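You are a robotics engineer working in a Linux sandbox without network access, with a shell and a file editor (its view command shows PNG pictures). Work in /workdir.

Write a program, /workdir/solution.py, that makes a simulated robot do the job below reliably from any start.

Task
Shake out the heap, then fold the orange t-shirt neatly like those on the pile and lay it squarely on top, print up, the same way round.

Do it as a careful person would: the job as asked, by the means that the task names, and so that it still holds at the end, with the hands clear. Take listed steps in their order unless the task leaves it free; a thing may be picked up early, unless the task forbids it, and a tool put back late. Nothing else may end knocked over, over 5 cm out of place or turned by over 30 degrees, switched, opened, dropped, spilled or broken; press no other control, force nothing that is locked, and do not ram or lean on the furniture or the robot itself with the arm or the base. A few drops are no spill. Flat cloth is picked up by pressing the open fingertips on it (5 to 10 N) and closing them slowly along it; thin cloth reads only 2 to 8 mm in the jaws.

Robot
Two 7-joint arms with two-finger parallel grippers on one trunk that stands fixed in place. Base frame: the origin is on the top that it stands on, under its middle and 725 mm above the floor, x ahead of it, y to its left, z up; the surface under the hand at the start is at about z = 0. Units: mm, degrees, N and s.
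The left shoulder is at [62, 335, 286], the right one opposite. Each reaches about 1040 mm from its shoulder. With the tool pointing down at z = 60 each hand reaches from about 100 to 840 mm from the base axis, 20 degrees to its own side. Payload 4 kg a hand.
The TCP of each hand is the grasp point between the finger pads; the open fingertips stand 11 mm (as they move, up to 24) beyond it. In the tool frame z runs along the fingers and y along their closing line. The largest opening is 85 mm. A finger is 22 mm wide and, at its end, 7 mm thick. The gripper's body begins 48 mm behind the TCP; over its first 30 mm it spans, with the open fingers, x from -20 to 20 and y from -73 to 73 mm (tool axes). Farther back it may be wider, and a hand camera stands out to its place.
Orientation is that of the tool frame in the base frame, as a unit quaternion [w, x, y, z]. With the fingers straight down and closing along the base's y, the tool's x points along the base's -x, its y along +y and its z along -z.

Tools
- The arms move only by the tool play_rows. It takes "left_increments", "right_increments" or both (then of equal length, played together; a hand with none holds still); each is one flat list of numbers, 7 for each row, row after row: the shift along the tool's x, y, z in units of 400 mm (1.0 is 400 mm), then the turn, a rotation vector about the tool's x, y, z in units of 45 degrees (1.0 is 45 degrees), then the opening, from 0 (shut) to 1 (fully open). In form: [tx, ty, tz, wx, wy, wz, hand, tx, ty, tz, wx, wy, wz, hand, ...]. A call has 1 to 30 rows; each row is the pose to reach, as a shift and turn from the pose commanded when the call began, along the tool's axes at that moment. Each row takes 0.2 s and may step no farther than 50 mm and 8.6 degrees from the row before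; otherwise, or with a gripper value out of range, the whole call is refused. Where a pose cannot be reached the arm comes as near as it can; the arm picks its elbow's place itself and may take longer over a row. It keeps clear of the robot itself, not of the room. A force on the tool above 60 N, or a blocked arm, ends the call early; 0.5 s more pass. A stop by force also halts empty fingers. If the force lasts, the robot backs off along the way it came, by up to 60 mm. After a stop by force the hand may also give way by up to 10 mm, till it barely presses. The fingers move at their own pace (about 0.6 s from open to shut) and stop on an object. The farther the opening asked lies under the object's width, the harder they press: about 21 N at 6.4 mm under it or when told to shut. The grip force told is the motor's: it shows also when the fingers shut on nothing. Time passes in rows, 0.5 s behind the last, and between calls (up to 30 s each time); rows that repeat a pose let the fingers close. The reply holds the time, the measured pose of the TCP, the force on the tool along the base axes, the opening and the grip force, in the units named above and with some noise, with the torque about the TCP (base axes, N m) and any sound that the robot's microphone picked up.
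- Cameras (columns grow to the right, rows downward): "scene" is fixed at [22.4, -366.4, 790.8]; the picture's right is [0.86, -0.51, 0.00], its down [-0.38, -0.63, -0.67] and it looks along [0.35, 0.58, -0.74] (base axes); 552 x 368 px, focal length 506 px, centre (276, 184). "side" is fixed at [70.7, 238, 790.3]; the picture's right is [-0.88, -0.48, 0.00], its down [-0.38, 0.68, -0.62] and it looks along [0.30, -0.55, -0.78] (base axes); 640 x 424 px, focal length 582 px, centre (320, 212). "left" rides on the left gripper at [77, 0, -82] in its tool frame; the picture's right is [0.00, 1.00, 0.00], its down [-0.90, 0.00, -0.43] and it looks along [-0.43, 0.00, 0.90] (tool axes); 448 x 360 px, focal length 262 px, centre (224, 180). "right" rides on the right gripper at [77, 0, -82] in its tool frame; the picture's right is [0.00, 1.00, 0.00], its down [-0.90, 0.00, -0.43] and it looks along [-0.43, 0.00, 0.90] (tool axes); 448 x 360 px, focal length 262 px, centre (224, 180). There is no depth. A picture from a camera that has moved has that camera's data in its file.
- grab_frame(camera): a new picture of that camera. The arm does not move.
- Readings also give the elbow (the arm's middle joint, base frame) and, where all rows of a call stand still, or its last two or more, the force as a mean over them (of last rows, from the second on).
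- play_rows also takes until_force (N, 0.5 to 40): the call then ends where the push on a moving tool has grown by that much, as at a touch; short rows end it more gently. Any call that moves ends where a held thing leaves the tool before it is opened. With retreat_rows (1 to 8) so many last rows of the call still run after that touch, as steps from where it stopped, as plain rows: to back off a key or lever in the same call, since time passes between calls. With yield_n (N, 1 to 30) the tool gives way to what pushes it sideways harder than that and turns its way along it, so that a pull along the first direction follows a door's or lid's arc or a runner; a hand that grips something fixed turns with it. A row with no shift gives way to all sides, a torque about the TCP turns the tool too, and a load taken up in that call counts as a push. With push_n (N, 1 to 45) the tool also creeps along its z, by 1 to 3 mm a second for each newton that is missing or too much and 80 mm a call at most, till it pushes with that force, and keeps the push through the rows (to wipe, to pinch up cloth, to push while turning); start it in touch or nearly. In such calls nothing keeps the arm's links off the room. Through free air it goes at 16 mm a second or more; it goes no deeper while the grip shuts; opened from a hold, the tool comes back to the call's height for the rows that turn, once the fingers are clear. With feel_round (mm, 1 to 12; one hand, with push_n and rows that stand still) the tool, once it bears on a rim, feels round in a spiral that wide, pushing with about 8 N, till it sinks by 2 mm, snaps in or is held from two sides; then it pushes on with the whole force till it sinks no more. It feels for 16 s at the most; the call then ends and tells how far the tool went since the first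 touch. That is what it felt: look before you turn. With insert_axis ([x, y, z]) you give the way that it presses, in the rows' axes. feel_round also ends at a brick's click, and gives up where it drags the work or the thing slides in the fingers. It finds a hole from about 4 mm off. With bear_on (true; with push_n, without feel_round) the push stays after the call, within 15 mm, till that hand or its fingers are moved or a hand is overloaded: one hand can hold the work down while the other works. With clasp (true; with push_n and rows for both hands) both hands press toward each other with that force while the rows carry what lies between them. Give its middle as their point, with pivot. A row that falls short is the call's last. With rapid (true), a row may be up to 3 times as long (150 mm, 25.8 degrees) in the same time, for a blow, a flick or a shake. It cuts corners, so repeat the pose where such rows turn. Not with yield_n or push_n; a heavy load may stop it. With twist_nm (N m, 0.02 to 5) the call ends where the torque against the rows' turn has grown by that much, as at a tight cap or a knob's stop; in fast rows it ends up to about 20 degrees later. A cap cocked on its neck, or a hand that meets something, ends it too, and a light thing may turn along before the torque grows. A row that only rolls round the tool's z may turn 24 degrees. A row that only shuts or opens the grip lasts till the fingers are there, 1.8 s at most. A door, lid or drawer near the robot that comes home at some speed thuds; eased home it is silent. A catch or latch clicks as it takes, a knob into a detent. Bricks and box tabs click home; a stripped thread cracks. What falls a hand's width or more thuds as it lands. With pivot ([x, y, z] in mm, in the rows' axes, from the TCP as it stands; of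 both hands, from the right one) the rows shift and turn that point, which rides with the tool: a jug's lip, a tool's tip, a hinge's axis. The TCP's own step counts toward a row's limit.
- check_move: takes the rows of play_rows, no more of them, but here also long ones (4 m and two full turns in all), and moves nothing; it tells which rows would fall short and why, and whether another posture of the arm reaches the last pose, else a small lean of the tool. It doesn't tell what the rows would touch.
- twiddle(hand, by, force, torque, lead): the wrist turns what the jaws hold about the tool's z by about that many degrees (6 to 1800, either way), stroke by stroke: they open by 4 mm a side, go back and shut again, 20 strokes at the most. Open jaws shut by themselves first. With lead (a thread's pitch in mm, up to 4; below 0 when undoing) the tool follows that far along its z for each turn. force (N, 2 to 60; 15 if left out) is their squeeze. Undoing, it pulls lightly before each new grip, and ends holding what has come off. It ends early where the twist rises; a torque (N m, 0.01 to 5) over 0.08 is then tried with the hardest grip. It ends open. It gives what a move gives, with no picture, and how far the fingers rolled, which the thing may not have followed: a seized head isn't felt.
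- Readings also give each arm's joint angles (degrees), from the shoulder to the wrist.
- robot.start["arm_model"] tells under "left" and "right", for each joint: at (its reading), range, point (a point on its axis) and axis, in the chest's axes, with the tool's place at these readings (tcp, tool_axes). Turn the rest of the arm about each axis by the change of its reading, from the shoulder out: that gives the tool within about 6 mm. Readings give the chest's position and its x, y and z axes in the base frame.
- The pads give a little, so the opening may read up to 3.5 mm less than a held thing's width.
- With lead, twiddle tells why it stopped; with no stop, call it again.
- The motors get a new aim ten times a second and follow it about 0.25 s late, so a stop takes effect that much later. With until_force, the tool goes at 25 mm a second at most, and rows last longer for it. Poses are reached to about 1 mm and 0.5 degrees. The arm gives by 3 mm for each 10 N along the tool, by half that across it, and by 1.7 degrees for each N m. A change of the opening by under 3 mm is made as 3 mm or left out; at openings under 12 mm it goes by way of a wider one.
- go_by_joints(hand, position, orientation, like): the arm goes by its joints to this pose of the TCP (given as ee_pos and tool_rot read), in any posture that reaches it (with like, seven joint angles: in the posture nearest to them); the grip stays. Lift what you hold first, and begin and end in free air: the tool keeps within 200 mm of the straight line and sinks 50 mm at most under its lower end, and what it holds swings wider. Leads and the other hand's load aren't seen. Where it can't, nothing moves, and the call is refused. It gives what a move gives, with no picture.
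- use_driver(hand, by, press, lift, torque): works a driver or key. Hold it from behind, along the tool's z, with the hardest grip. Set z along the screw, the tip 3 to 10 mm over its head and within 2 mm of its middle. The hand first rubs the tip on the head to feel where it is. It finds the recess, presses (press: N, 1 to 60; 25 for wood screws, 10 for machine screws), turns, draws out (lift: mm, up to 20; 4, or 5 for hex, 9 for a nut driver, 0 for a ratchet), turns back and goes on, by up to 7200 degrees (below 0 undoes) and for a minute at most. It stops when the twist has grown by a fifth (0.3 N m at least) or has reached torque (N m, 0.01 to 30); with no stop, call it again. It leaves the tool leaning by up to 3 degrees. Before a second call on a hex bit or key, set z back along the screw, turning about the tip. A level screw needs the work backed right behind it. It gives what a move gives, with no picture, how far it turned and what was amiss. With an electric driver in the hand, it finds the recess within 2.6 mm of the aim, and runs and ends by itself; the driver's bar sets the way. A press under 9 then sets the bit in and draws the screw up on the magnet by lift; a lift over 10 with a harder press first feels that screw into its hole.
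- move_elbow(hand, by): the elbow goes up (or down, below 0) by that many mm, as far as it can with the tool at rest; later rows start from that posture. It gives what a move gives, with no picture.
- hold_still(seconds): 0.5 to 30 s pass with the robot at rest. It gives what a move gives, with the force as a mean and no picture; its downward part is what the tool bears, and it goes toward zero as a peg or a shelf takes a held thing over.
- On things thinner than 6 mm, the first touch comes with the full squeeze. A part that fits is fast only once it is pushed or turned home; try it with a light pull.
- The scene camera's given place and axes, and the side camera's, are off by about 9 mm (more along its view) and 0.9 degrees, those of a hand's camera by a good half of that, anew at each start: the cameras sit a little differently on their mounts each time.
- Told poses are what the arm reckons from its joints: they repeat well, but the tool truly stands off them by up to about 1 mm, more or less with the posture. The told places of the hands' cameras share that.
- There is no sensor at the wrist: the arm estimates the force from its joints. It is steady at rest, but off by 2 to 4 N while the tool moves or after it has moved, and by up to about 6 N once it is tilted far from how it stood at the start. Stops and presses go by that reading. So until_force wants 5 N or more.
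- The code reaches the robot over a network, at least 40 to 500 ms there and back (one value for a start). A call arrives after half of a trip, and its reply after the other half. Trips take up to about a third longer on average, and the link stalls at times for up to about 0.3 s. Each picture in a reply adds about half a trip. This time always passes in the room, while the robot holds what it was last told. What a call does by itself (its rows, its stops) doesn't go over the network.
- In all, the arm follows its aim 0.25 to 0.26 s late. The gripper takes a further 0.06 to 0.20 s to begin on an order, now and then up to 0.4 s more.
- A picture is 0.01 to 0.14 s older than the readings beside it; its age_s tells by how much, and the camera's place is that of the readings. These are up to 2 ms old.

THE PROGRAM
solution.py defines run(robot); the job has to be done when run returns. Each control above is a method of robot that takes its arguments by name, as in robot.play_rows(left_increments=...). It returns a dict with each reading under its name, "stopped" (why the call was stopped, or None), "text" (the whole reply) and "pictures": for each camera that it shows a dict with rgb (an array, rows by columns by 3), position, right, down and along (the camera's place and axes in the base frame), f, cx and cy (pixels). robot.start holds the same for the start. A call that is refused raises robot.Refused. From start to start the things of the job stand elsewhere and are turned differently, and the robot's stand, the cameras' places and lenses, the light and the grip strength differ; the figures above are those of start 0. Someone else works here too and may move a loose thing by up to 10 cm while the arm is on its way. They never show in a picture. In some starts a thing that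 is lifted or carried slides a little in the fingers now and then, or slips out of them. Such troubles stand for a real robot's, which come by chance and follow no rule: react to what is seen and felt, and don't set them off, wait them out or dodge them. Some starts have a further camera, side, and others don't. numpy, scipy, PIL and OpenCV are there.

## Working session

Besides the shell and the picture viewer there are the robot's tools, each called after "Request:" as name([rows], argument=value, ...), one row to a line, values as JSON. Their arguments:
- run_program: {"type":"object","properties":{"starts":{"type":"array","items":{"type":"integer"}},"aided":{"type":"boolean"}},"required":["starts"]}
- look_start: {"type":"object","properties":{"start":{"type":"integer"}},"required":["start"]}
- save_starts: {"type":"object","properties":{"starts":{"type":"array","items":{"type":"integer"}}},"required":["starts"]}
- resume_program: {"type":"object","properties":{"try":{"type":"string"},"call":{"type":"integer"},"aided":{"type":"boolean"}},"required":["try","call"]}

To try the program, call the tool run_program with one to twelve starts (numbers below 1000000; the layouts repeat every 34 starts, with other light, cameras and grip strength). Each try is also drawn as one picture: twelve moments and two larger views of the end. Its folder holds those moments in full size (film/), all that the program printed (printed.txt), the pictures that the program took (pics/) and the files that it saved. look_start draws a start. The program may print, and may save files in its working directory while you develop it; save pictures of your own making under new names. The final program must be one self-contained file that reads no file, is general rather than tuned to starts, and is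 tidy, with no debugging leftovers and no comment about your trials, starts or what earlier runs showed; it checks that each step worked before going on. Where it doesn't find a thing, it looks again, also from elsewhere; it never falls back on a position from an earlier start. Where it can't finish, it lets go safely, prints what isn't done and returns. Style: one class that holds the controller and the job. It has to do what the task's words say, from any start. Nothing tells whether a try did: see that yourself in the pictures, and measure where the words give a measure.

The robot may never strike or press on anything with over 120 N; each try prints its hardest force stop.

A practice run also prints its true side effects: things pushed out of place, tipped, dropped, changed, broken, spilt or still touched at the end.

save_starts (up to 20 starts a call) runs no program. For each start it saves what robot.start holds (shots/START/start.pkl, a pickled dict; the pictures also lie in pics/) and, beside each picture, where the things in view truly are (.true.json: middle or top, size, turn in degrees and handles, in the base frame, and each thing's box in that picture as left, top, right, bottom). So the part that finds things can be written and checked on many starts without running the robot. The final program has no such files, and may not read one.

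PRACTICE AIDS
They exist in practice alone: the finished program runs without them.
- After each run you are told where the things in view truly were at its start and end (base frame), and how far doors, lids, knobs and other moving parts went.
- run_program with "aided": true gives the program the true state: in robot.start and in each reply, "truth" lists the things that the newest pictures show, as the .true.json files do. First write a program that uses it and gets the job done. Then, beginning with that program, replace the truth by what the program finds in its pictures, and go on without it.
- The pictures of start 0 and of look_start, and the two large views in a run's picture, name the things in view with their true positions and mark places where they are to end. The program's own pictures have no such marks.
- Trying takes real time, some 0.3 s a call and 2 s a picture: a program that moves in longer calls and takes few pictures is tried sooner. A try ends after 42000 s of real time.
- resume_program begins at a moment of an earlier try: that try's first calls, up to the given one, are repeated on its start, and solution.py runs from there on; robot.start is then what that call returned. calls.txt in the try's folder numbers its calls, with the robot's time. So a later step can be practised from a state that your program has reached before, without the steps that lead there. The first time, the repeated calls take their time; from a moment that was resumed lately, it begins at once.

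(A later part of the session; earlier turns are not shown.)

View /tmp/a.png

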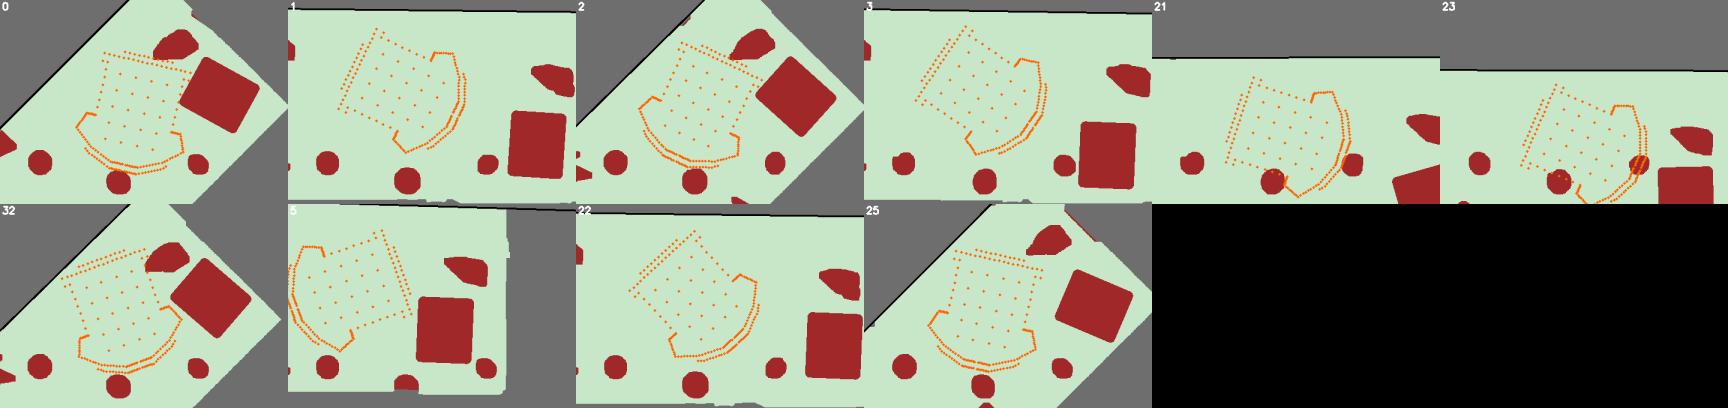

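```bash
cd /workdir; ls; ls dev; wc dev/main.py; sed -n 1,420p dev/main.py
```

```text
dev
pics
runs
shots
solution.py
start0
__pycache__
allfp.sh
allmock.sh
cls.py
colours.py
core.py
core2.py
cv.py
ed.py
fin.py
fl.py
fp.py
hv.py
kin.py
lay.py
lib.py
lib2.py
list.py
list2.py
list3.py
m_scene0.jpg
m_scene1.jpg
m_scene2.jpg
m_side0.jpg
m_side1.jpg
m_side2.jpg
main.py
main_009.py
main_012.py
main_013.py
main_015.py
mock.py
mock2.py
mont.py
mos.py
neck.py
o0.jpg
o1.jpg
o2.jpg
ortho.py
pick.py
piles.json
pinches.py
place.py
pv.py
scat.py
score.py
shots.py
sp.py
stages.py
sym.py
t.jpg
t2.jpg
t_kin.py
tc.py
tile.py
tv.py
variants.py
variants0.py
wall.py
wc.npz
why.py
wrap.py
wv.py
 1217  8392 66926 dev/main.py
"""Shakes out a crumpled t-shirt, folds it like those on the pile and lays it on top of them.

Lengths are in mm and angles in degrees, in the base frame. A pose of a hand is
[x, y, z, yaw, lean x, lean y, opening], a way is a list of poses. A frame on the table is
(origin, heading), with y along the heading and x to the right of it; a shirt's frame has its
origin in the middle of the hem and heads for the collar.
"""
from itertools import permutations, product

import cv2
import numpy as np
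from scipy import ndimage
from scipy.spatial.transform import Rotation

HANDS = ("left", "right")
SIDE = {"left": 1, "right": -1}
OPEN, AJAR = 85.0, 26.0
FINGERTIP = 24.0
UPPER_ARM, FOREARM, HAND = 421.0, 314.0, 309.5
CAMERA = np.array([77.0, 0.0, -82.0])
# Balls (x, y, z, radius) that cover the hand, in the tool frame; RADII adds those of the arm.
HAND_BALLS = np.array([
    [0, 0, -12, 14], [0, 46, -58, 24], [0, -46, -58, 24], [0, 0, -100, 42], [80, 0, -85, 28],
    [-45, 0, -125, 24], [48, 24, -175, 30], [48, -24, -175, 30], [0, 0, -170, 46],
    [0, 0, -240, 46], [0, 0, -310, 52]], float)
RADII = np.r_[HAND_BALLS[:, 3], 45, 50, 64, 52, 52]
ELBOW_SHARE = np.r_[np.zeros(len(HAND_BALLS)), 1, 2, 3, 2, 1] / 3
CLEARANCE = 22.0
SILL_FROM_END = 680.0
PILE_RIM = np.array([10.0, 13.0])
RAISED = np.array([0, 0, 70.0, 0, 0, 0, 0])

UNSEEN, OTHER, MAT, WOOD, CLOTH = range(5)
CELL = 2.5
GRID = np.stack(np.meshgrid(np.arange(-350, 950, CELL), np.arange(-950, 650, CELL), indexing="ij"), -1)

# The outline of half a t-shirt, in widths and lengths of the folded one.
PATTERN = np.array([(0, 0), (0.85, 0), (0.85, 1.12), (1.05, 1.12), (1.2, 1.42), (0.8, 1.7), (0.3, 1.88), (0, 1.88)])

# How a hand may stand during a gesture: least, most and best value and the cost of a degree off it, for
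# the half turn of the hand, its yaw, and its pitch and lean at the pinch, aloft and at the release.
FOLDING = np.array([(0, 1, 0.5, 0), (-25, 25, 0, 0.15), (-35, 35, 0, 0.06), (-3, 2, 0, 0.5), (-50, 50, 0, 0.02),
                    (-40, 45, 5, 0.02), (-45, 45, 0, 0.05), (-25, 45, 30, 0.08)]).T
HANGING = np.array([(0, 1, 0.5, 0), (-25, 25, 0, 0.15), (-35, 35, 0, 0.06), (-3, 2, 0, 0.5), (-60, 60, 0, 0.03),
                    (-65, 65, 0, 0.02), (-45, 45, 0, 0.04), (-45, 45, 20, 0.04)]).T
CARRYING = np.array([(0, 1, 0.5, 0), (-20, 20, 0, 0.15), (-30, 30, 0, 0.1), (-3, 2, 0, 0.5), (-80, 80, 0, 0.015),
                     (-70, 70, 10, 0.015), (-55, 55, 0, 0.05), (-45, 55, 25, 0.06)]).T

CUFF_INSET, CUFF_SPAN, CUFF_DRAG = 24, 420, 50
HEM_DRAG, DIP = 55, 290
INSET, FOLD_LIFT, OVERSHOOT, EDGE_TIP, PRESS = 26, 0.9, 10, 3, 8
HEM_WIDTH, SHOULDER_WIDTH = 0.92, 0.92
HALF_INSET, HALF_TIP, LONGER = 28, 6, 6
ONE_HAND = False
CARRY_INSET, CARRY_TIP, CARRY_DRAG, CARRY_LANDING, CARRY_TAUT, CARRY_IN = 30, 10, 55, 16, 3, 4


def unit(angle):
    return np.stack([np.cos(np.radians(angle)), np.sin(np.radians(angle))], -1)


def bearing(v):
    return np.degrees(np.arctan2(v[..., 1], v[..., 0]))


def wrap(angle):
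    return (angle + 180) % 360 - 180


def left_of(v):
    return np.stack([-v[..., 1], v[..., 0]], -1)


def norm(v):
    return np.sqrt((v * v).sum(-1))


def over(x):
    return np.maximum(x, 0)


def dear(want):
    """What a want of margin costs."""
    return want + want ** 2 / 12


def acos(x):
    return np.degrees(np.arccos(np.clip(x, -1, 1)))


def world(frame, points):
    return frame[0] + np.asarray(points) @ unit(frame[1] + np.array([-90, 0]))


def local(frame, points):
    return (points - frame[0]) @ unit(frame[1] + np.array([-90, 0])).T


def lookup(chart, points):
    index = np.clip(np.round((points - GRID[0, 0]) / CELL).astype(int), 0, np.array(chart.shape) - 1)
    return chart[index[..., 0], index[..., 1]]


def attitude(poses):
    """The tool's axes at these poses, as the columns of rotation matrices."""
    flat = poses.reshape(-1, 7)
    zero = np.zeros(len(flat))
    lean = Rotation.from_rotvec(np.c_[-flat[:, 5], flat[:, 4], zero], degrees=True)
    yaw = Rotation.from_rotvec(np.c_[zero, zero, flat[:, 3]], degrees=True)
    return ((lean * yaw).as_matrix() * [-1, 1, -1]).reshape(*poses.shape[:-1], 3, 3)


def as_pose(place, axes, opening):
    lean = unit(bearing(-axes[:, 2])) * acos(-axes[2, 2])
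    upright = Rotation.from_rotvec([lean[1], -lean[0], 0], degrees=True).apply(-axes[:, 0])
    return np.r_[place, bearing(upright), lean, opening]


def drawn_back(poses, by):
    """These poses, moved back along the fingers."""
    poses = np.array(poses, float)
    poses[..., :3] -= by * attitude(poses)[..., 2]
    return poses


def gesture(path, tilts):
    """Ways of a hand, one for each row of tilts, whose fingertips follow a path, with approach and retreat.

    The path's rows are x, y, z, the bearing of the closing line, the stage (0 at the pinch,
    1 aloft, 2 at the release), the opening and by how much the outer finger is tipped down.
    """
    closing = unit(path[:, 3])
    blend = over(1 - np.abs(path[:, 4] - np.arange(3)[:, None]))
    ways = np.zeros((len(tilts), len(path), 7))
    ways[..., :3], ways[..., 6] = path[:, :3], path[:, 5]
    ways[..., 3] = path[:, 3] + 90 + 180 * np.round(tilts[:, :1]) + tilts[:, 1:2]
    pitch, lean = tilts[:, 2::2] @ blend, tilts[:, 3::2] @ blend - path[:, 6]
    ways[..., 4:6] = pitch[..., None] * left_of(closing) + lean[..., None] * closing
    ways = drawn_back(ways, FINGERTIP)
    before, after = drawn_back(ways[:, :1], 45), drawn_back(ways[:, -1:], 40)
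    after[..., 6] = AJAR
    return np.concatenate([before + RAISED, before, ways, after, after + RAISED], 1)


def between(ways, step, turn):
    """These ways with poses put in, so that all move together in steps no longer than those given."""
    legs = np.diff(ways, axis=-2)
    lean, yaw = norm(legs[..., 4:6]), np.abs(legs[..., 3])
    need = np.maximum(norm(legs[..., :3]) / step, (np.hypot(yaw, lean) + 0.3 * np.minimum(yaw, lean)) / turn)
    counts = np.ceil(need.max(tuple(range(need.ndim - 1)))).clip(1).astype(int)
    poses = [ways[..., k, :] + legs[..., k, :] * (i + 1) / n for k, n in enumerate(counts) for i in range(n)]
    return np.stack([ways[..., 0, :]] + poses, -2)


def classify(picture):
    """What each pixel shows, told by its colour."""
    rgb = cv2.GaussianBlur(picture["rgb"].astype(np.float32) / 255, (0, 0), 0.9)
    light, red, yellow = cv2.split(cv2.cvtColor(rgb, cv2.COLOR_RGB2Lab))
    warmth = np.hypot(red, yellow) / (light + 16)
    cloth = (red > np.interp(light, [20, 40, 60, 70, 78, 85], [10.5, 14.5, 17.5, 15.5, 11.5, 7])) & (yellow > red)
    if (cloth & (red > 20)).any():
        # Where sunlight saturates the red channel, only the other two tell the cloth from wood.
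        spread = rgb[..., 1] - rgb[..., 2]
        glaring = spread > max(0.87 * np.percentile(spread[cloth & (red > 20)], 90), 0.24)
        cloth = np.where((rgb[..., 0] > 0.95) & (light > 78), glaring, cloth)
    mat = (red < -3) & (red < -0.3 * yellow) & (light > 12) & (light < 80)
    wood = (warmth > 0.15) & (yellow > 8) & ~cloth & ~mat
    if wood.any():
        wood &= warmth > 0.65 * np.percentile(warmth[wood], 70)
    return np.select([cloth, mat, wood], [CLOTH, MAT, WOOD], OTHER).astype(np.uint8)


def flatten(picture, height, image=None):
    """What the picture (or an image made of it) shows at each cell of the grid, taken to lie at this height."""
    ray = np.dstack([GRID, np.full(GRID.shape[:2], height)]) - picture["position"]
    scale = picture["f"] / np.maximum(ray @ picture["along"], 1.0)
    column = ray @ picture["right"] * scale + picture["cx"] - 0.5
    row = ray @ picture["down"] * scale + picture["cy"] - 0.5
    image = classify(picture) if image is None else image
    return cv2.remap(image, column.astype(np.float32), row.astype(np.float32), cv2.INTER_NEAREST)


def mosaic(pictures, height):
    """One chart of several pictures; each cell comes from the steepest view that isn't hidden."""
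    charts = np.array([flatten(p, height) for p in pictures])
    doubt = np.array([norm(GRID - np.array(p["position"][:2])) for p in pictures])
    doubt += 2000 * (charts == OTHER) + 4000 * (charts == UNSEEN)
    return np.take_along_axis(charts, doubt.argmin(0)[None], 0)[0]


def patches(mask, least_area):
    """The connected parts of a mask, with their holes filled, the largest first."""
    labels, _ = ndimage.label(ndimage.binary_opening(mask, iterations=2))
    areas = np.bincount(labels.ravel())[1:] * CELL ** 2
    return [ndimage.binary_fill_holes(labels == k + 1) for k in np.argsort(-areas) if areas[k] > least_area]


def cut_off(chart, patch):
    return (chart[ndimage.binary_dilation(patch, iterations=3)] == UNSEEN).any()


def print_on(chart, patch):
    """The points of the print on this patch of cloth, or None."""
    found = patches(patch & (chart != CLOTH) & (chart != WOOD), 2500)
    return GRID[found[0]] if found else None


class ShirtFolder:
    """Drives both arms, reads the cameras and does the job."""

    def __init__(self, robot):
        self.robot, self.now = robot, robot.start
        chest, axes = np.array(self.now["chest position"]), np.array(self.now["chest axes"])
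        self.arm, self.shoulder = {}, {}
        for hand in HANDS:
            model = self.now["arm_model"][hand]
            axis, point = np.array(model["axis"]) @ axes, np.array(model["point"]) @ axes + chest
            axis /= norm(axis)[:, None]
            self.arm[hand] = dict(
                at=np.array(model["at"]), range=np.array(model["range"]), point=point, axis=axis,
                cross=np.cross(np.eye(3), axis[:, None]), tcp=np.array(model["tcp"]) @ axes + chest,
                tool=(np.array(model["tool_axes"]) @ axes).T)
            self.shoulder[hand] = np.r_[point[0, :2], point[1, 2]]
        self.opening = {hand: OPEN for hand in HANDS}
        self.random = np.random.default_rng(0)
        self.wall = self.space = self.mat = None
        self.sill = -np.inf
        self.things = np.full(GRID.shape[:2], 1000.0)
        self.pile = self.pile_size = self.pile_top = self.pile_height = self.pile_print = None
        self.cloth, self.clutter, self.print_up = None, None, False
        self.good_tilts = {}
        self.squint = {hand: np.zeros(2) for hand in HANDS}

    # ---- readings

    def joints(self, hand):
        return np.array(self.now[hand + "_joint angles"], float)

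    def rotation(self, hand):
        return Rotation.from_quat(np.roll(self.now[hand + "_tool_rot"], -1))

    def pose(self, hand):
        return as_pose(self.now[hand + "_ee_pos"], self.rotation(hand).as_matrix(), self.opening[hand])

    def holds(self, hands):
        return all(self.now[hand + "_grip_width"] > 0.5 for hand in hands)

    def picture(self, hand):
        picture = self.robot.grab_frame(camera=hand)["pictures"][hand]
        return dict(picture, cx=picture["cx"] + self.squint[hand][0], cy=picture["cy"] + self.squint[hand][1])

    # ---- the model of the arms

    def chain(self, hand, q):
        """The tool's place and axes, and each joint's point and axis, at the joint angles q."""
        arm = self.arm[hand]
        turns = np.moveaxis(np.radians(q - arm["at"]), -1, 0)[..., None, None]
        rot, shift = np.broadcast_to(np.eye(3), q.shape[:-1] + (3, 3)), np.zeros(3)
        points, axes = [], []
        for point, axis, cross, turn in zip(arm["point"], arm["axis"], arm["cross"], turns):
            points.append(rot @ point + shift)
            axes.append(rot @ axis)
            rot = rot @ (np.eye(3) + np.sin(turn) * cross + (1 - np.cos(turn)) * (cross @ cross))
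            shift = points[-1] - rot @ point
        return rot @ arm["tcp"] + shift, rot @ arm["tool"], np.stack(points, -2), np.stack(axes, -2)

    def follow(self, hand, q, place, goal):
        """The joint angles nearest to q that bring the tool to a pose close by."""
        for _ in range(2):
            tcp, tool, points, axes = self.chain(hand, q)
            error = np.concatenate([(place - tcp) / 1000, np.cross(tool, goal, axis=-2).sum(-1) / 2], -1)
            effect = np.concatenate([np.cross(axes, (tcp[..., None, :] - points) / 1000), axes], -1)
            step = effect @ np.linalg.solve(np.swapaxes(effect, -1, -2) @ effect + 1e-4 * np.eye(6), error[..., None])
            q = q + np.clip(np.degrees(step[..., 0]), -30, 30)
        return q

    def solve(self, hand, poses):
        """The joint angles for these poses with the elbow up."""
        goal = attitude(poses)
        wrist = poses[..., :3] - HAND * goal[..., 2] - self.shoulder[hand]
        far = np.clip(norm(wrist), 200, UPPER_ARM + FOREARM - 5)
        q = np.zeros(poses.shape)
        q[..., 0] = -SIDE[hand] * bearing(wrist)
        q[..., 1] = acos(wrist[..., 2] / norm(wrist))
        q[..., 1] -= acos((UPPER_ARM ** 2 + far ** 2 - FOREARM ** 2) / (2 * UPPER_ARM * far))
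        q[..., 3] = 180 - acos((UPPER_ARM ** 2 + FOREARM ** 2 - far ** 2) / (2 * UPPER_ARM * FOREARM))
        rest = np.swapaxes(self.chain(hand, q)[1], -1, -2) @ goal
        q[..., 4] = SIDE[hand] * bearing(-rest[..., :2, 2])
        q[..., 5] = acos(rest[..., 2, 2])
        q[..., 6] = -SIDE[hand] * bearing(rest[..., 2, :2])
        return self.follow(hand, q, poses[..., :3], goal)

    def track(self, hand, q, ways):
        """The joint angles along these ways, as the arm takes them from q."""
        goals, angles = attitude(ways), []
        for k in range(ways.shape[-2]):
            q = self.follow(hand, q, ways[..., k, :3], goals[..., k, :, :])
            angles.append(q)
        return np.stack(angles, -2)

    def balls(self, hand, q):
        tcp, tool, points, _ = self.chain(hand, q)
        elbow, wrist = points[..., 3, :], points[..., 5, :]
        links = [wrist + (elbow - wrist) * t for t in (1 / 3, 2 / 3, 1)]
        links += [elbow + (self.shoulder[hand] - elbow) * t for t in (1 / 3, 2 / 3)]
        gripper = tcp[..., None, :] + HAND_BALLS[:, :3] @ np.swapaxes(tool, -1, -2)
        return np.concatenate([gripper, np.stack(links, -2)], -2)

    def room(self, hand, balls, sway):
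        """How far an arm's balls keep from the wall and its sill, the robot's stand and the table's things."""
        x, y, z = np.moveaxis(balls, -1, 0)
        along, wall = np.moveaxis(-local(self.wall, balls[..., :2]), -1, 0)
        sill = np.sqrt(over(wall - 62) ** 2 + over(np.abs(z - 185) - 20) ** 2 + over(self.sill - along) ** 2)
        foot = np.sqrt(over(np.abs(x + 25) - 65) ** 2 + y ** 2 + over(z - 100) ** 2) - 32
        mast = np.hypot(np.hypot(x + 0.3 * over(z - 110), y), over(z - 900)) - 22
        gap = np.minimum.reduce([wall - sway[..., None] * ELBOW_SHARE, sill, foot, mast]) - RADII
        for side, shoulder in self.shoulder.items():
            n = len(HAND_BALLS) if side == hand else len(RADII)
            column = np.hypot(norm(balls[..., :n, :2] - shoulder[:2]), over(z[..., :n] - shoulder[2])) - 55
            gap[..., :n] = np.minimum(gap[..., :n], np.minimum(column, norm(balls[..., :n, :] - shoulder) - 78) - RADII[:n])
        below = np.minimum(z, np.hypot(lookup(self.things, balls[..., :2]), over(z - 45))) + 15 - RADII
        return np.minimum(gap.min(-1), below[..., 1:].min(-1))

    @staticmethod
    def apart(a, b):
        square = (a * a).sum(-1)[..., :, None] + (b * b).sum(-1)[..., None, :] - 2 * a @ np.swapaxes(b, -1, -2)
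        return (np.sqrt(over(square)) - RADII[:, None] - RADII).min((-1, -2))

    def ease(self, hand, q):
        """The least margin of each posture, in clearance or its worth in joint travel, and its balls."""
        low, high = self.arm[hand]["range"].T
        balls = self.balls(hand, q)
        travel = np.minimum(q - low, high - q) * [3, 3, 3, 7, 3, 4, 3]
        margins = [travel.min(-1), 2 * (q[..., 3] - 12), 14 + np.abs(q[..., 5])]
        # The elbow's place is the less certain, the farther it has swung out and the straighter the wrist is.
        sway = 2 * np.abs(q[..., 2]) + 3 * over(35 - np.abs(q[..., 5]))
        return np.minimum.reduce(margins + [self.room(hand, balls, sway)]), balls

    # ---- planning

    def rate(self, hand, ways, bias):
        """The best of these ways for one arm: their numbers, want of margin, cost and balls."""
        count = ways.shape[1]
        timed = between(np.dstack([ways, np.tile(np.arange(count), (len(ways), 1))]), 120, 30)
        poses = timed[..., :7]
        q = self.track(hand, self.solve(hand, ways[:, 0]), poses)
        ease, balls = self.ease(hand, q)
        miss = norm(self.chain(hand, q)[0] - poses[..., :3]).max(1)
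        jump = np.abs(np.diff(q, axis=1)).max((1, 2), initial=0)
        want = np.maximum.reduce([over(CLEARANCE - ease.min(1)), miss - 3, (jump - 55) / 2])
        cost = dear(want) + bias + 0.03 * over(50 - ease.min(1))
        best = np.argsort(cost)[:50]
        moments = np.arange(0, count - 0.9, 0.5)
        shares = np.array([np.interp(moments, timed[0, :, 7], one) for one in np.eye(poses.shape[1])])
        return best, want[best], cost[best], np.einsum("wpbx,pm->wmbx", balls[best], shares, optimize=True)

    def rests(self, hand):
        """Places where a hand may wait while the other works."""
        poses = np.array([np.r_[self.shoulder[hand][:2] + far * unit(angle), 360, angle + 180, 0, 0, OPEN]
                          for far in (300, 420) for angle in range(-120, 121, 20)])
        return poses[:, None], 0.02 * np.abs(self.solve(hand, poses) - self.joints(hand)).max(1)

    def pair(self, left, right):
        """Of two arms' rated ways, the pair that fits best: its cost, want of margin and the ways' numbers."""
        alone = left[2][:, None] + right[2]
        best = (np.inf,)
        for chunk in np.array_split(np.argsort(alone, axis=None), alone.size // 60 + 1)[:12]:
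            i, j = np.unravel_index(chunk, alone.shape)
            if alone[i[0], j[0]] >= best[0]:
                break
            clash = over(CLEARANCE - self.apart(left[3][i], right[3][j]).min(-1))
            cost = alone[i, j] + dear(clash)
            k = cost.argmin()
            want = max(left[1][i[k]], right[1][j[k]], clash[k])
            best = min(best, (cost[k], want, left[0][i[k]], right[0][j[k]]))
        return best

    def choose(self, options):
        """From (ways, bias) for one hand or both, the ways that fit best together; an idle hand gets a rest."""
        options = {hand: options.get(hand) or self.rests(hand) for hand in HANDS}
        numbers = self.pair(*(self.rate(hand, *options[hand]) for hand in HANDS))[2:]
        return {hand: options[hand][0][k] for hand, k in zip(HANDS, numbers)}

    def fit(self, paths, style, rounds, enough=0):
        """Searches the hands' tilts for these paths (hand -> path): gives the cost, want of margin and ways."""
        least, most, best, weight = style
        tilts, ways, rated = {}, {}, {}
        known = {hand: self.good_tilts.setdefault((hand, style.tobytes()), []) for hand in paths}
        for hand in HANDS:
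            if hand in paths:
                fresh = best + (self.random.uniform(least, most, (64, 8)) - best) * self.random.uniform(0.3, 1, (64, 1))
                tilts[hand] = np.array(known[hand][-24:] + list(fresh))[:64]
            else:
                ways[hand], bias = self.rests(hand)
                rated[hand] = self.rate(hand, ways[hand], bias)
        for k in range(rounds):
            for hand, path in paths.items():
                ways[hand] = gesture(path, tilts[hand])
                rated[hand] = self.rate(hand, ways[hand], np.abs(tilts[hand] - best) @ weight)
            cost, want, *numbers = self.pair(rated["left"], rated["right"])
            if want < enough or want > 110 - 20 * min(k, 3) or k == rounds - 1:
                break
            for hand in paths:
                parents = tilts[hand][np.r_[[numbers[HANDS.index(hand)]] * 40, np.repeat(rated[hand][0][:8], 3)]]
                change = self.random.normal(0, 0.25 * 0.75 ** k, parents.shape) * (self.random.random(parents.shape) < 0.5)
                change[0] = 0
                tilts[hand] = np.clip(parents + change * (most - least), least, most)
        if want < CLEARANCE:
            for hand in paths:
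                known[hand].append(tilts[hand][numbers[HANDS.index(hand)]])
        return cost, want, {hand: ways[hand][k] for hand, k in zip(HANDS, numbers)}

    def share(self, paths, style, rough=False):
        """Gives one or two paths to the hands that do them best: the cost, want of margin, ways and hands."""
        orders = sorted(permutations(HANDS, len(paths)), key=lambda hands: sum(
            norm(path[:, :2] - self.shoulder[hand][:2]).mean() for hand, path in zip(hands, paths)))
        best = (np.inf,)
        for k, hands in enumerate(orders * (1 if rough else 12)):
            found = self.fit(dict(zip(hands, paths)), style, *((4, 2) if rough else (8,)))
            best = min(best, (*found, hands), key=lambda item: item[0])
```

```bash
cd /workdir; sed -n 420,820p dev/main.py
```

```text
            best = min(best, (*found, hands), key=lambda item: item[0])
            if best[1] < (8 if rough else k - 3):
                break
        return best

    def margin(self, tracks):
        """The least margin while the arms go through these joint angles; near its ends a way may be as tight as they."""
        found = {hand: self.ease(hand, track) for hand, track in tracks.items()}
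        done = {hand: np.r_[0, np.cumsum(norm(np.diff(track, axis=0)))] for hand, track in tracks.items()}
        gaps = [(self.apart(found["left"][1], found["right"][1]), done["left"] + done["right"])]
        for hand in HANDS:
            gaps += [(found[hand][0], done[hand]), (found[hand][1][:, 0, 2] - 135, done[hand])]
        return min(np.min(gap + np.maximum(over(CLEARANCE - gap[0]) * over(1 - gone / 90),
                                           over(CLEARANCE - gap[-1]) * over(1 - (gone[-1] - gone) / 90))) for gap, gone in gaps)

    def route_margin(self, route):
        tracks = {hand: self.joints(hand)[None] for hand in HANDS}
        for leg in route:
            tracks = {hand: np.r_[track, np.linspace(track[-1], leg.get(hand, track[-1]), 20)] for hand, track in tracks.items()}
        return self.margin(tracks)

    def route(self, ends, detour):
        """Legs (hand -> joint angles) that lead to these postures through free air."""
        plain = [[ends]] + [[{hand: ends[hand]} for hand in order] for order in permutations(ends)]
        best, margin = None, -np.inf
        for attempt in range(3 * detour, 600):
            route = list(plain[attempt % len(plain)])
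            for hand in list(self.random.permutation(list(ends)))[:(attempt >= 3) + (attempt % 120 >= 60)]:
                via = self.joints(hand) + (ends[hand] - self.joints(hand)) * self.random.uniform(0.1, 0.9)
                lift, bend = self.random.uniform(-12, 30), self.random.uniform(70, 115)
                via[:6] = via[0] + self.random.uniform(-50, 40), lift, 0, bend, 0, min(180 - lift - bend, 100)
                last = [hand in leg for leg in route].index(True)
                route.insert(self.random.integers(last + 1), {str(hand): via})
            found = self.route_margin(route)
            if found > margin:
                best, margin = route, found
            if margin > 16:
                break
        if margin < 0:
            raise RuntimeError("the arms find no clear way")
        return best

    # ---- moving

    def play(self, rows, **options):
        """Plays up to 30 poses for each hand in one call; tells whether nothing stopped it."""
        increments = {}
        for hand, poses in rows.items():
            back = self.rotation(hand).inv()
            shift = back.apply(poses[:, :3] - self.pose(hand)[:3]) / 400
            turn = (back * Rotation.from_matrix(attitude(poses))).as_rotvec(degrees=True) / 45
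            increments[hand + "_increments"] = np.c_[shift, turn, np.clip(poses[:, 6] / OPEN, 0, 1)].ravel().tolist()
            self.opening[hand] = poses[-1, 6]
        self.now = self.robot.play_rows(**increments, **options)
        return not self.now["stopped"]

    def from_here(self, ways, step, turn):
        full = np.array([[self.pose(hand), *way] for hand, way in ways.items()])
        full[:, :, 3] = np.unwrap(full[:, :, 3], period=360)
        return between(full, step, turn)[:, 1:]

    def move(self, ways, step=42, **options):
        """Takes the hands along these ways; tells whether nothing stopped them."""
        while True:
            rows = self.from_here(ways, step, 7.8)
            if not self.play(dict(zip(ways, rows[:, :30])), **options):
                return False
            if rows.shape[1] <= 30:
                return True
            ways = dict(zip(ways, rows[:, 30:]))

    def swing(self, hand, q):
        """Goes by the joints to this posture; tells whether the robot would."""
        place, axes = self.chain(hand, q)[:2]
        turn = np.roll(Rotation.from_matrix(axes).as_quat(), 1)
        try:
            self.now = self.robot.go_by_joints(hand=hand, position=place.tolist(), orientation=turn.tolist(), like=q.tolist())
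        except self.robot.Refused:
            return False
        return not self.now["stopped"]

    def glide(self, leg, openings):
        """Takes the arms straight through their joints' angles to these postures; tells whether they got there."""
        here = {hand: self.joints(hand) for hand in HANDS}
        count = 1
        for hand, q in leg.items():
            places, axes = self.chain(hand, np.linspace(here[hand], q, 25))[:2]
            turns = Rotation.from_matrix(axes[1:] @ np.swapaxes(axes[:-1], 1, 2)).magnitude()
            count = max(count, int(24 * max(norm(np.diff(places, axis=0)).max() / 40, np.degrees(turns).max() / 7.2)) + 1)
        ways = {}
        for hand, q in leg.items():
            places, axes = self.chain(hand, np.linspace(here[hand], q, count + 1))[:2]
            ways[hand] = np.array([as_pose(place, tool, openings[hand]) for place, tool in zip(places, axes)])
        tracks = {hand: np.tile(q, (count + 2, 1)) for hand, q in here.items()}
        tracks.update({hand: np.vstack([self.track(hand, here[hand], ways[hand]), q]) for hand, q in leg.items()})
        near = all(np.abs(track[-1] - track[-2]).max() < 35 for track in tracks.values())
        if near and self.margin(tracks) > min(self.route_margin([leg]) - 3, 15):
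            return self.move({hand: way[1:] for hand, way in ways.items()}, step=46)
        order = max(permutations(leg), key=lambda hands: self.route_margin([{hand: leg[hand]} for hand in hands]))
        clear = len(leg) == 1 or self.route_margin([{hand: leg[hand]} for hand in order]) > 10
        return clear and all(self.swing(hand, leg[hand]) for hand in order)

    def travel(self, plan):
        """Brings the empty hands, elbows up, to where their ways begin."""
        ends = {hand: self.solve(hand, way[0]) for hand, way in plan.items()}
        openings = {hand: way[0, 6] for hand, way in plan.items()}
        for attempt in range(4):
            if all(self.glide(leg, openings) for leg in self.route(ends, attempt > 0)):
                break
        else:
            raise RuntimeError("the arms can't get to where they are needed")
        for hand, q in ends.items():
            if (np.abs(self.joints(hand) - q) > [5, 5, 5, 5, 12, 12, 12]).any():
                self.swing(hand, q)
        if any(self.opening[hand] != openings[hand] for hand in plan):
            self.move({hand: way[:1] for hand, way in plan.items()})

    # ---- seeing

    def views(self, hand, target, height, leans=(0, 10, 20, 32, 45)):
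        """Poses from which the hand's camera looks down on the target, and their bias."""
        yaw, lean = np.array(list(product(range(0, 360, 15), leans))).T
        poses = np.c_[np.zeros((len(yaw), 3)), yaw, unit(yaw) * lean[:, None], np.full(len(yaw), OPEN)]
        axes = attitude(poses)
        ray = axes @ [-0.33, 0, 0.944]
        poses[:, :3] = target + ray * height / ray[:, 2:] - axes @ CAMERA
        effort = np.abs(self.solve(hand, poses) - self.joints(hand)).max(1)
        return poses[:, None], 0.03 * effort + 0.2 * np.abs(lean - 20)

    def look_at(self, targets, height):
        """Pictures of these points (hand -> x, y, z) from above."""
        options = {}
        for hand, target in targets.items():
            ways, bias = zip(*(self.views(hand, target, height * share) for share in (1, 0.85)))
            options[hand] = np.concatenate(ways), np.r_[bias[0], bias[1] + 3]
        self.travel(self.choose(options))
        return [self.picture(hand) for hand in targets]

    def find_wall(self, pictures):
        """The wall's foot is the longest line at which the wooden top ends."""
        points, facing = [], []
        for picture in pictures:
            chart = flatten(picture, 0)
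            wood, other = (cv2.blur((chart == kind).astype(np.float32), (13, 13)) for kind in (WOOD, OTHER))
            edge = (wood > 0.4) & (other > 0.4)
            points.append(GRID[edge])
            facing.append(bearing(np.stack(np.gradient(other - wood), -1)[edge]))
        points, facing = np.concatenate(points), np.concatenate(facing)
        best = (300, None, None)
        for angle in range(-90, 91):
            edge = points[np.abs(wrap(facing - angle)) < 20]
            far = edge @ unit(angle)
            votes = np.convolve(np.bincount((far[far > 150] // 5).astype(int), minlength=3), [1, 2, 1], "same")
            if votes.max() > best[0]:
                best = (votes.max(), angle, edge[np.abs(far - 5 * votes.argmax() - 2.5) < 12])
        _, angle, edge = best
        if angle is not None:
            self.wall = (edge.mean(0), angle - np.degrees(np.polyfit(edge @ unit(angle + 90), edge @ unit(angle), 1)[0]))

    def survey(self):
        """Finds the wall, the heap and the pile, and charts where there is room for the shirt."""
        first = self.now["pictures"]
        pictures = [first[hand] for hand in HANDS]
        self.find_wall(pictures)
        if self.wall is None:
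            self.find_wall(first.values())
        if self.wall is None:
            raise RuntimeError("the table's far edge isn't to be seen")
        spots = np.array([[(300, 330), (220, -150)], [(340, 20), (290, -440)], [(420, -120), (120, -600)], [(300, 300), (480, -480)],
                          [(120, 560), (-60, -560)]], float)
        spots -= over(local(self.wall, spots)[..., 1:] + 260) * unit(self.wall[1])
        looks = [dict(zip(HANDS, pair)) for pair in spots]
        for count in range(len(looks) + 2):
            if not looks:
                break
            pictures += self.look_at({hand: np.r_[spot, 0] for hand, spot in looks.pop(0).items()}, 540)
            if count == 0:
                continue
            chart = mosaic(pictures[2:], 25)
            found = [(patch, print_on(chart, patch)) for patch in patches(chart == CLOTH, 12000)]
            found.sort(key=lambda item: 0 if item[1] is None else -len(item[1]))
            if len(found) > 1 and found[0][1] is not None:
                self.find_wall(pictures)
                self.cloth = GRID[found[1][0]]
                self.chart_table(pictures + self.study_pile(GRID[found[0][0]].mean(0)))
                self.pile_height = self.feel_pile()
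                return
            middles = [GRID[patch].mean(0) for patch, _ in found if cut_off(chart, patch)]
            looks[:0] = [{self.carrier(middle): middle} for middle in middles[:1]]
        raise RuntimeError("the heap and the pile aren't both to be seen")

    def calibrate(self, hand, middle):
        """Finds how far the hand's camera squints: seen from one spot, turned about, the cloth must keep its place."""
        toward = unit(bearing(self.shoulder[hand][:2] - middle))
        views = [self.views(hand, np.r_[middle + aside * toward, 0], 410, [19]) for aside in (40, 90, 140)]
        ways = np.concatenate([np.concatenate([np.roll(poses, k * sense, 0) for k in range(0, 11, 2)], 1)
                               for poses, _ in views for sense in (-1, 1)])
        ways[..., 3] = np.unwrap(ways[..., 3], period=360)
        plan = self.choose({hand: (ways, np.concatenate([np.tile(bias + k, 2) for k, (_, bias) in enumerate(views)]))})
        self.travel(plan)
        pictures = [self.picture(hand)]
        self.move({hand: plan[hand][1:]})
        pictures.append(self.picture(hand))
        near = norm(GRID - pictures[0]["position"][:2]) < 320
        first, second = (near * np.select([chart == MAT, chart > MAT], [1, -1]) for chart in (flatten(p, 8) for p in pictures))
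        shifts = np.array(list(product(range(-13, 14), repeat=2)))
        misfit = np.array([(np.roll(first, shift, (0, 1)) * second < 0).sum() for shift in shifts])
        shift = CELL * shifts[misfit <= misfit.min() + 0.04 * np.ptp(misfit)].mean(0)
        if misfit.min() < 0.4 * misfit.mean():
            effects = [np.array([p["right"][:2], p["down"][:2]]).T * p["position"][2] / p["f"] for p in pictures]
            self.squint[hand] += np.linalg.lstsq(effects[1] - effects[0], shift, rcond=0.1)[0]

    def carrier(self, point):
        return min(HANDS, key=lambda hand: norm(point - self.shoulder[hand][:2]))

    def printed_patch(self, picture, height, near):
        """The points of the printed cloth nearest to a place and those of its print, or None."""
        chart = flatten(picture, height)
        cloth = ndimage.binary_closing(chart == CLOTH, iterations=2)
        found = [(patch, print_on(chart, patch)) for patch in patches(cloth, 12000)]
        found = [item for item in found if item[1] is not None]
        if not found:
            return None
        patch, printed = min(found, key=lambda item: norm(item[1].mean(0) - near))
        # A sunlit board has the cloth's hue, but is paler.
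        depth = flatten(picture, height, cv2.cvtColor(cv2.GaussianBlur(picture["rgb"], (0, 0), 0.9), cv2.COLOR_RGB2HSV)[..., 1])
        deep = depth > 0.85 * np.percentile(depth[ndimage.binary_erosion(patch, iterations=6) & (chart == CLOTH)], 25)
        return GRID[(patches(ndimage.binary_closing(patch & deep), 12000) + [patch])[0]], printed

    def study_pile(self, near):
        """Measures the pile from straight above, its height by the print's parallax; gives the pictures."""
        hand = self.carrier(near)
        for attempt in range(4):
            ways, bias = self.views(hand, np.r_[near, 50], 370 + 40 * attempt)
            aside = np.pad(unit(ways[..., 3] + 90) * 110, ((0, 0), (0, 0), (0, 5)))
            ways = np.concatenate([np.concatenate([ways + sign * aside, ways], 1) for sign in (-1, 1)])
            plan = self.choose({hand: (ways, np.tile(bias, 2))})
            self.travel(plan)
            pictures = [self.picture(hand)]
            self.move({hand: plan[hand][1:]})
            pictures.append(self.picture(hand))
            seen = [self.printed_patch(picture, 0, near) for picture in pictures]
            if any(item is None for item in seen):
                continue
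            base = np.array(pictures[0]["position"][:2]) - pictures[1]["position"][:2]
            parallax = (seen[1][1].mean(0) - seen[0][1].mean(0)) @ base / (base @ base)
            self.pile_top = pictures[1]["position"][2] * parallax / (1 + parallax)
            points, printed = self.printed_patch(pictures[1], self.pile_top, near) or seen[1]
            centre, size, angle = cv2.minAreaRect(points.astype(np.float32))
            heading = angle + 90 * (size[1] > size[0])
            heading += 180 * ((printed.mean(0) - centre) @ unit(heading) > 0)
            self.pile, self.pile_size, self.pile_print = (np.array(centre), heading), np.sort(size) + PILE_RIM, printed
            if norm(near - centre) < 50 and self.pile_top > 5 and len(points) * CELL ** 2 > 0.8 * np.prod(size):
                return pictures
            near = np.array(centre)
        raise RuntimeError("the pile can't be made out")

    def feel_pile(self):
        """Measures the pile's height with a light touch."""
        hand = self.carrier(self.pile[0])
        ways = np.array([[np.r_[self.pile[0], self.pile_top + rise, yaw, 0, 0, AJAR] for rise in (130, 65, -10)] for yaw in range(0, 360, 20)])
        plan = self.choose({hand: (ways, 0.03 * np.abs(self.solve(hand, ways[:, 0]) - self.joints(hand)).max(1))})
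        self.travel(plan)
        self.move({hand: plan[hand][1:2]})
        if self.move({hand: plan[hand][2:]}, step=3, until_force=6):
            raise RuntimeError("the pile isn't where it was seen")
        height = self.pose(hand)[2] - FINGERTIP + 2
        self.move({hand: plan[hand][:1]})
        return height

    def off_pile(self, points):
        return norm(over(np.abs(local(self.pile, points)) - self.pile_size / 2))

    def chart_table(self, pictures):
        """Charts the free top: the mat, the bare wood between it and the wall, and where the heap lies."""
        charts = np.array([flatten(picture, 0) for picture in pictures])
        green = GRID[patches((charts == MAT).any(0), 0)[0]]
        corners = local(self.wall, green)
        hull = cv2.convexHull(np.round((world(self.wall, np.r_[corners, corners * [1, 0]]) - GRID[0, 0]) / CELL).astype(np.int32))
        table = cv2.fillConvexPoly(np.zeros(GRID.shape[:2], np.uint8), hull[..., ::-1].copy(), 1) > 0
        strip = local(self.wall, GRID)[..., 1] > np.percentile(corners[:, 1], 98) - 10
        free = np.isin(charts, (MAT, CLOTH)).any(0) | (charts == WOOD).any(0) & strip
        free = ndimage.binary_closing(free, np.ones((3, 3)), iterations=4) & (self.off_pile(GRID) > 20) & table
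        self.space = CELL * (ndimage.distance_transform_edt(free) - ndimage.distance_transform_edt(~free))
        self.things = CELL * ndimage.distance_transform_edt(free | ~ndimage.binary_erosion(table, iterations=8))
        self.sill = SILL_FROM_END - np.percentile(corners[:, 0], 99.8)
        self.mat = table & ~strip & (self.off_pile(GRID) > 50)

    def see_shirt(self, expected, height=6):
        """Looks at where the shirt should lie and takes its outline; looks again if it isn't all in view."""
        for attempt in range(4):
            middle = expected.mean(0)
            shift = np.array([0, 130.0])
            targets = {hand: np.r_[middle + SIDE[hand] * shift, 0] for hand in HANDS}
            pictures = self.look_at(targets, 470 + 30 * attempt)
            chart = mosaic(pictures, height)
            found = patches(((chart == CLOTH) | (chart == WOOD) & self.mat) & (self.off_pile(GRID) > 15), 12000)
            if found:
                patch = min(found, key=lambda part: norm(GRID[part].mean(0) - middle))
                expected = self.cloth = GRID[patch]
                self.print_up = print_on(chart, patch) is not None
                foreign = np.all([flatten(picture, height) == OTHER for picture in pictures], 0) & ~patch
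                foreign = np.any([self.off_pile(GRID) < 20] + patches(foreign, 1500), 0)
                self.clutter = CELL * ndimage.distance_transform_edt(~foreign)
                if not cut_off(chart, patch):
                    return
        raise RuntimeError("the shirt isn't to be seen")

    def find_hem(self):
        """The frame of a straight edge as long as a hem, with two square corners, and its half length; or None."""
        width = self.pile_size[0]
        best = (0.86, None)
        for heading in range(0, 360, 2):
            x, y = local((np.zeros(2), heading), self.cloth).T
            edge = np.percentile(y, 0.5)
            near = y < edge + 0.7 * width
            low, high = np.percentile(x[near], (1, 99))
            fill = near.sum() * CELL ** 2 / ((high - low) * 0.7 * width) - 0.05 * abs(high - low - 1.66 * width) / width
            if 1.4 * width < high - low < 1.9 * width and fill > best[0]:
                best = (fill, ((world((0, heading), [(low + high) / 2, edge]), heading), (high - low) / 1.96))
        return best[1]

    def sections(self, frame, levels):
        """Where the shirt begins and ends in x at these values of y."""
        x, y = local(frame, self.cloth).T
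        cuts = [x[np.abs(y - level) < 5] for level in levels]
        return np.array([(cut.min(), cut.max()) if len(cut) else (0, 0) for cut in cuts])

    def ends(self, frame, places):
        """Where the shirt begins and where it ends in y at these values of x."""
        x, y = local(frame, self.cloth).T
        cuts = [y[np.abs(x - at) < 4] for at in places]
        return np.array([(cut.min(initial=100), cut.max(initial=0)) for cut in cuts]).T

    def collar_middle(self, frame):
        """The point halfway between the collar's two tips, which stand out above the shoulders."""
        middles, half = np.arange(-45, 46, CELL), 0.28 * self.pile_size[0]
        heights = (self.ends(frame, middles - half)[1] + self.ends(frame, middles + half)[1]) / 2
        return middles[heights > heights.max() - 1.5].mean(), heights.max()

    def collar_shows(self, frame):
        middle, height = self.collar_middle(frame)
        left, neck, right = self.ends(frame, middle + self.pile_size[0] * np.array([-0.45, 0, 0.45]))[1]
        return abs(middle) < 15 and min(height - neck, height - (left + right) / 2) > 4

    def align(self, frame, folded=False):
        """The frame set on the middle line of the shirt as it lies, and the shirt's length."""
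        y = local(frame, self.cloth)[:, 1]
        levels = y.min() + np.ptp(y) * np.linspace(0.12, 0.8 if folded else 0.5, 8)
        middles = list(zip(self.sections(frame, levels).mean(1), levels)) + ([] if folded else [self.collar_middle(frame)] * 4)
        slope, offset = np.polyfit(*np.transpose(middles)[::-1], 1)
        frame = (world(frame, [offset, 0]), frame[1] - np.degrees(np.arctan(slope)))
        frame = (world(frame, [0, np.median(self.ends(frame, (-60, -30, 30, 60))[0])]), frame[1])
        return frame, np.percentile(local(frame, self.cloth)[:, 1], 99.95)

    def lies_flat(self, frame, length, slack):
        """Tells whether the shirt has its full length and width, and a straight hem."""
        cuts = self.sections(frame, length * np.array([0.1, 0.2, 0.3, 0.4, 0.47, 0.72, 0.79])) / self.pile_size[0]
        hem = self.ends(frame, self.pile_size[0] * np.linspace(-0.65, 0.65, 7))[0]
        wide = np.abs(cuts).min() > 0.74 - slack / 400 and np.abs(cuts[:5]).max() < 0.95 + slack / 200
        straight = np.ptp(hem - np.linspace(hem[0], hem[-1], 7)) < 20 + slack / 2 and abs(hem[0] - hem[-1]) < 34 + slack
        return wide and straight and length > 1.78 * self.pile_size[1] - slack

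    def is_oblong(self):
        """Tells whether the shirt fills a rectangle about as wide as the pile."""
        size = np.sort(cv2.minAreaRect(self.cloth.astype(np.float32))[1]) + CELL
        return 0.8 < size[0] / self.pile_size[0] < 1.22 and len(self.cloth) * CELL ** 2 > 0.8 * size.prod()

    def corners(self, frame, margin=8):
        """Where to pinch the left and the right corner of the cloth's end that is farthest behind this frame."""
        x, y = local(frame, self.cloth).T
        near = y < y.min() + 75
        places = np.percentile(x[near], (2, 98)) + [margin, -margin]
        return np.array([(at, y[np.abs(x - at) < 6].min()) for at in places])

    # ---- the paths of the fingertips

    @staticmethod
    def laid_out(frame, rows):
        """Rows of a path, given in a frame, in the base frame; what they leave out at the end is zero."""
        rows = np.array([np.r_[row, np.zeros(7 - len(row))] for row in rows])
        rows[:, :2], rows[:, 3] = world(frame, rows[:, :2]), rows[:, 3] + frame[1]
        return rows

    @staticmethod
    def edge_grip(edge, inset, tip):
        """The first row of a path that pinches an edge from behind, with the outer finger just off the cloth."""
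        return edge[0], edge[1] + inset / 2 - 8, 9 + (inset / 2 + 12) * np.sin(np.radians(tip)), 0, 0, inset + 10, tip

    @staticmethod
    def joined(pick, lay):
        """One path of two, with the least turn between them."""
        lay[:, 3] = pick[-1, 3] + wrap(lay[:, 3] - pick[-1, 3])
        return np.r_[pick, lay]

    def shake_paths(self, tips, inset, hang, frame):
        """Two tips of the cloth (left, right) are lifted and drawn apart; the hem comes down on the frame's origin."""
        heap = (tips.mean(0), bearing(tips[0] - tips[1]) + 90)
        near, far = min(norm(tips[0] - tips[1]) / 2 - inset, CUFF_SPAN / 2), CUFF_SPAN / 2
        paths = []
        for side in (1, -1):
```

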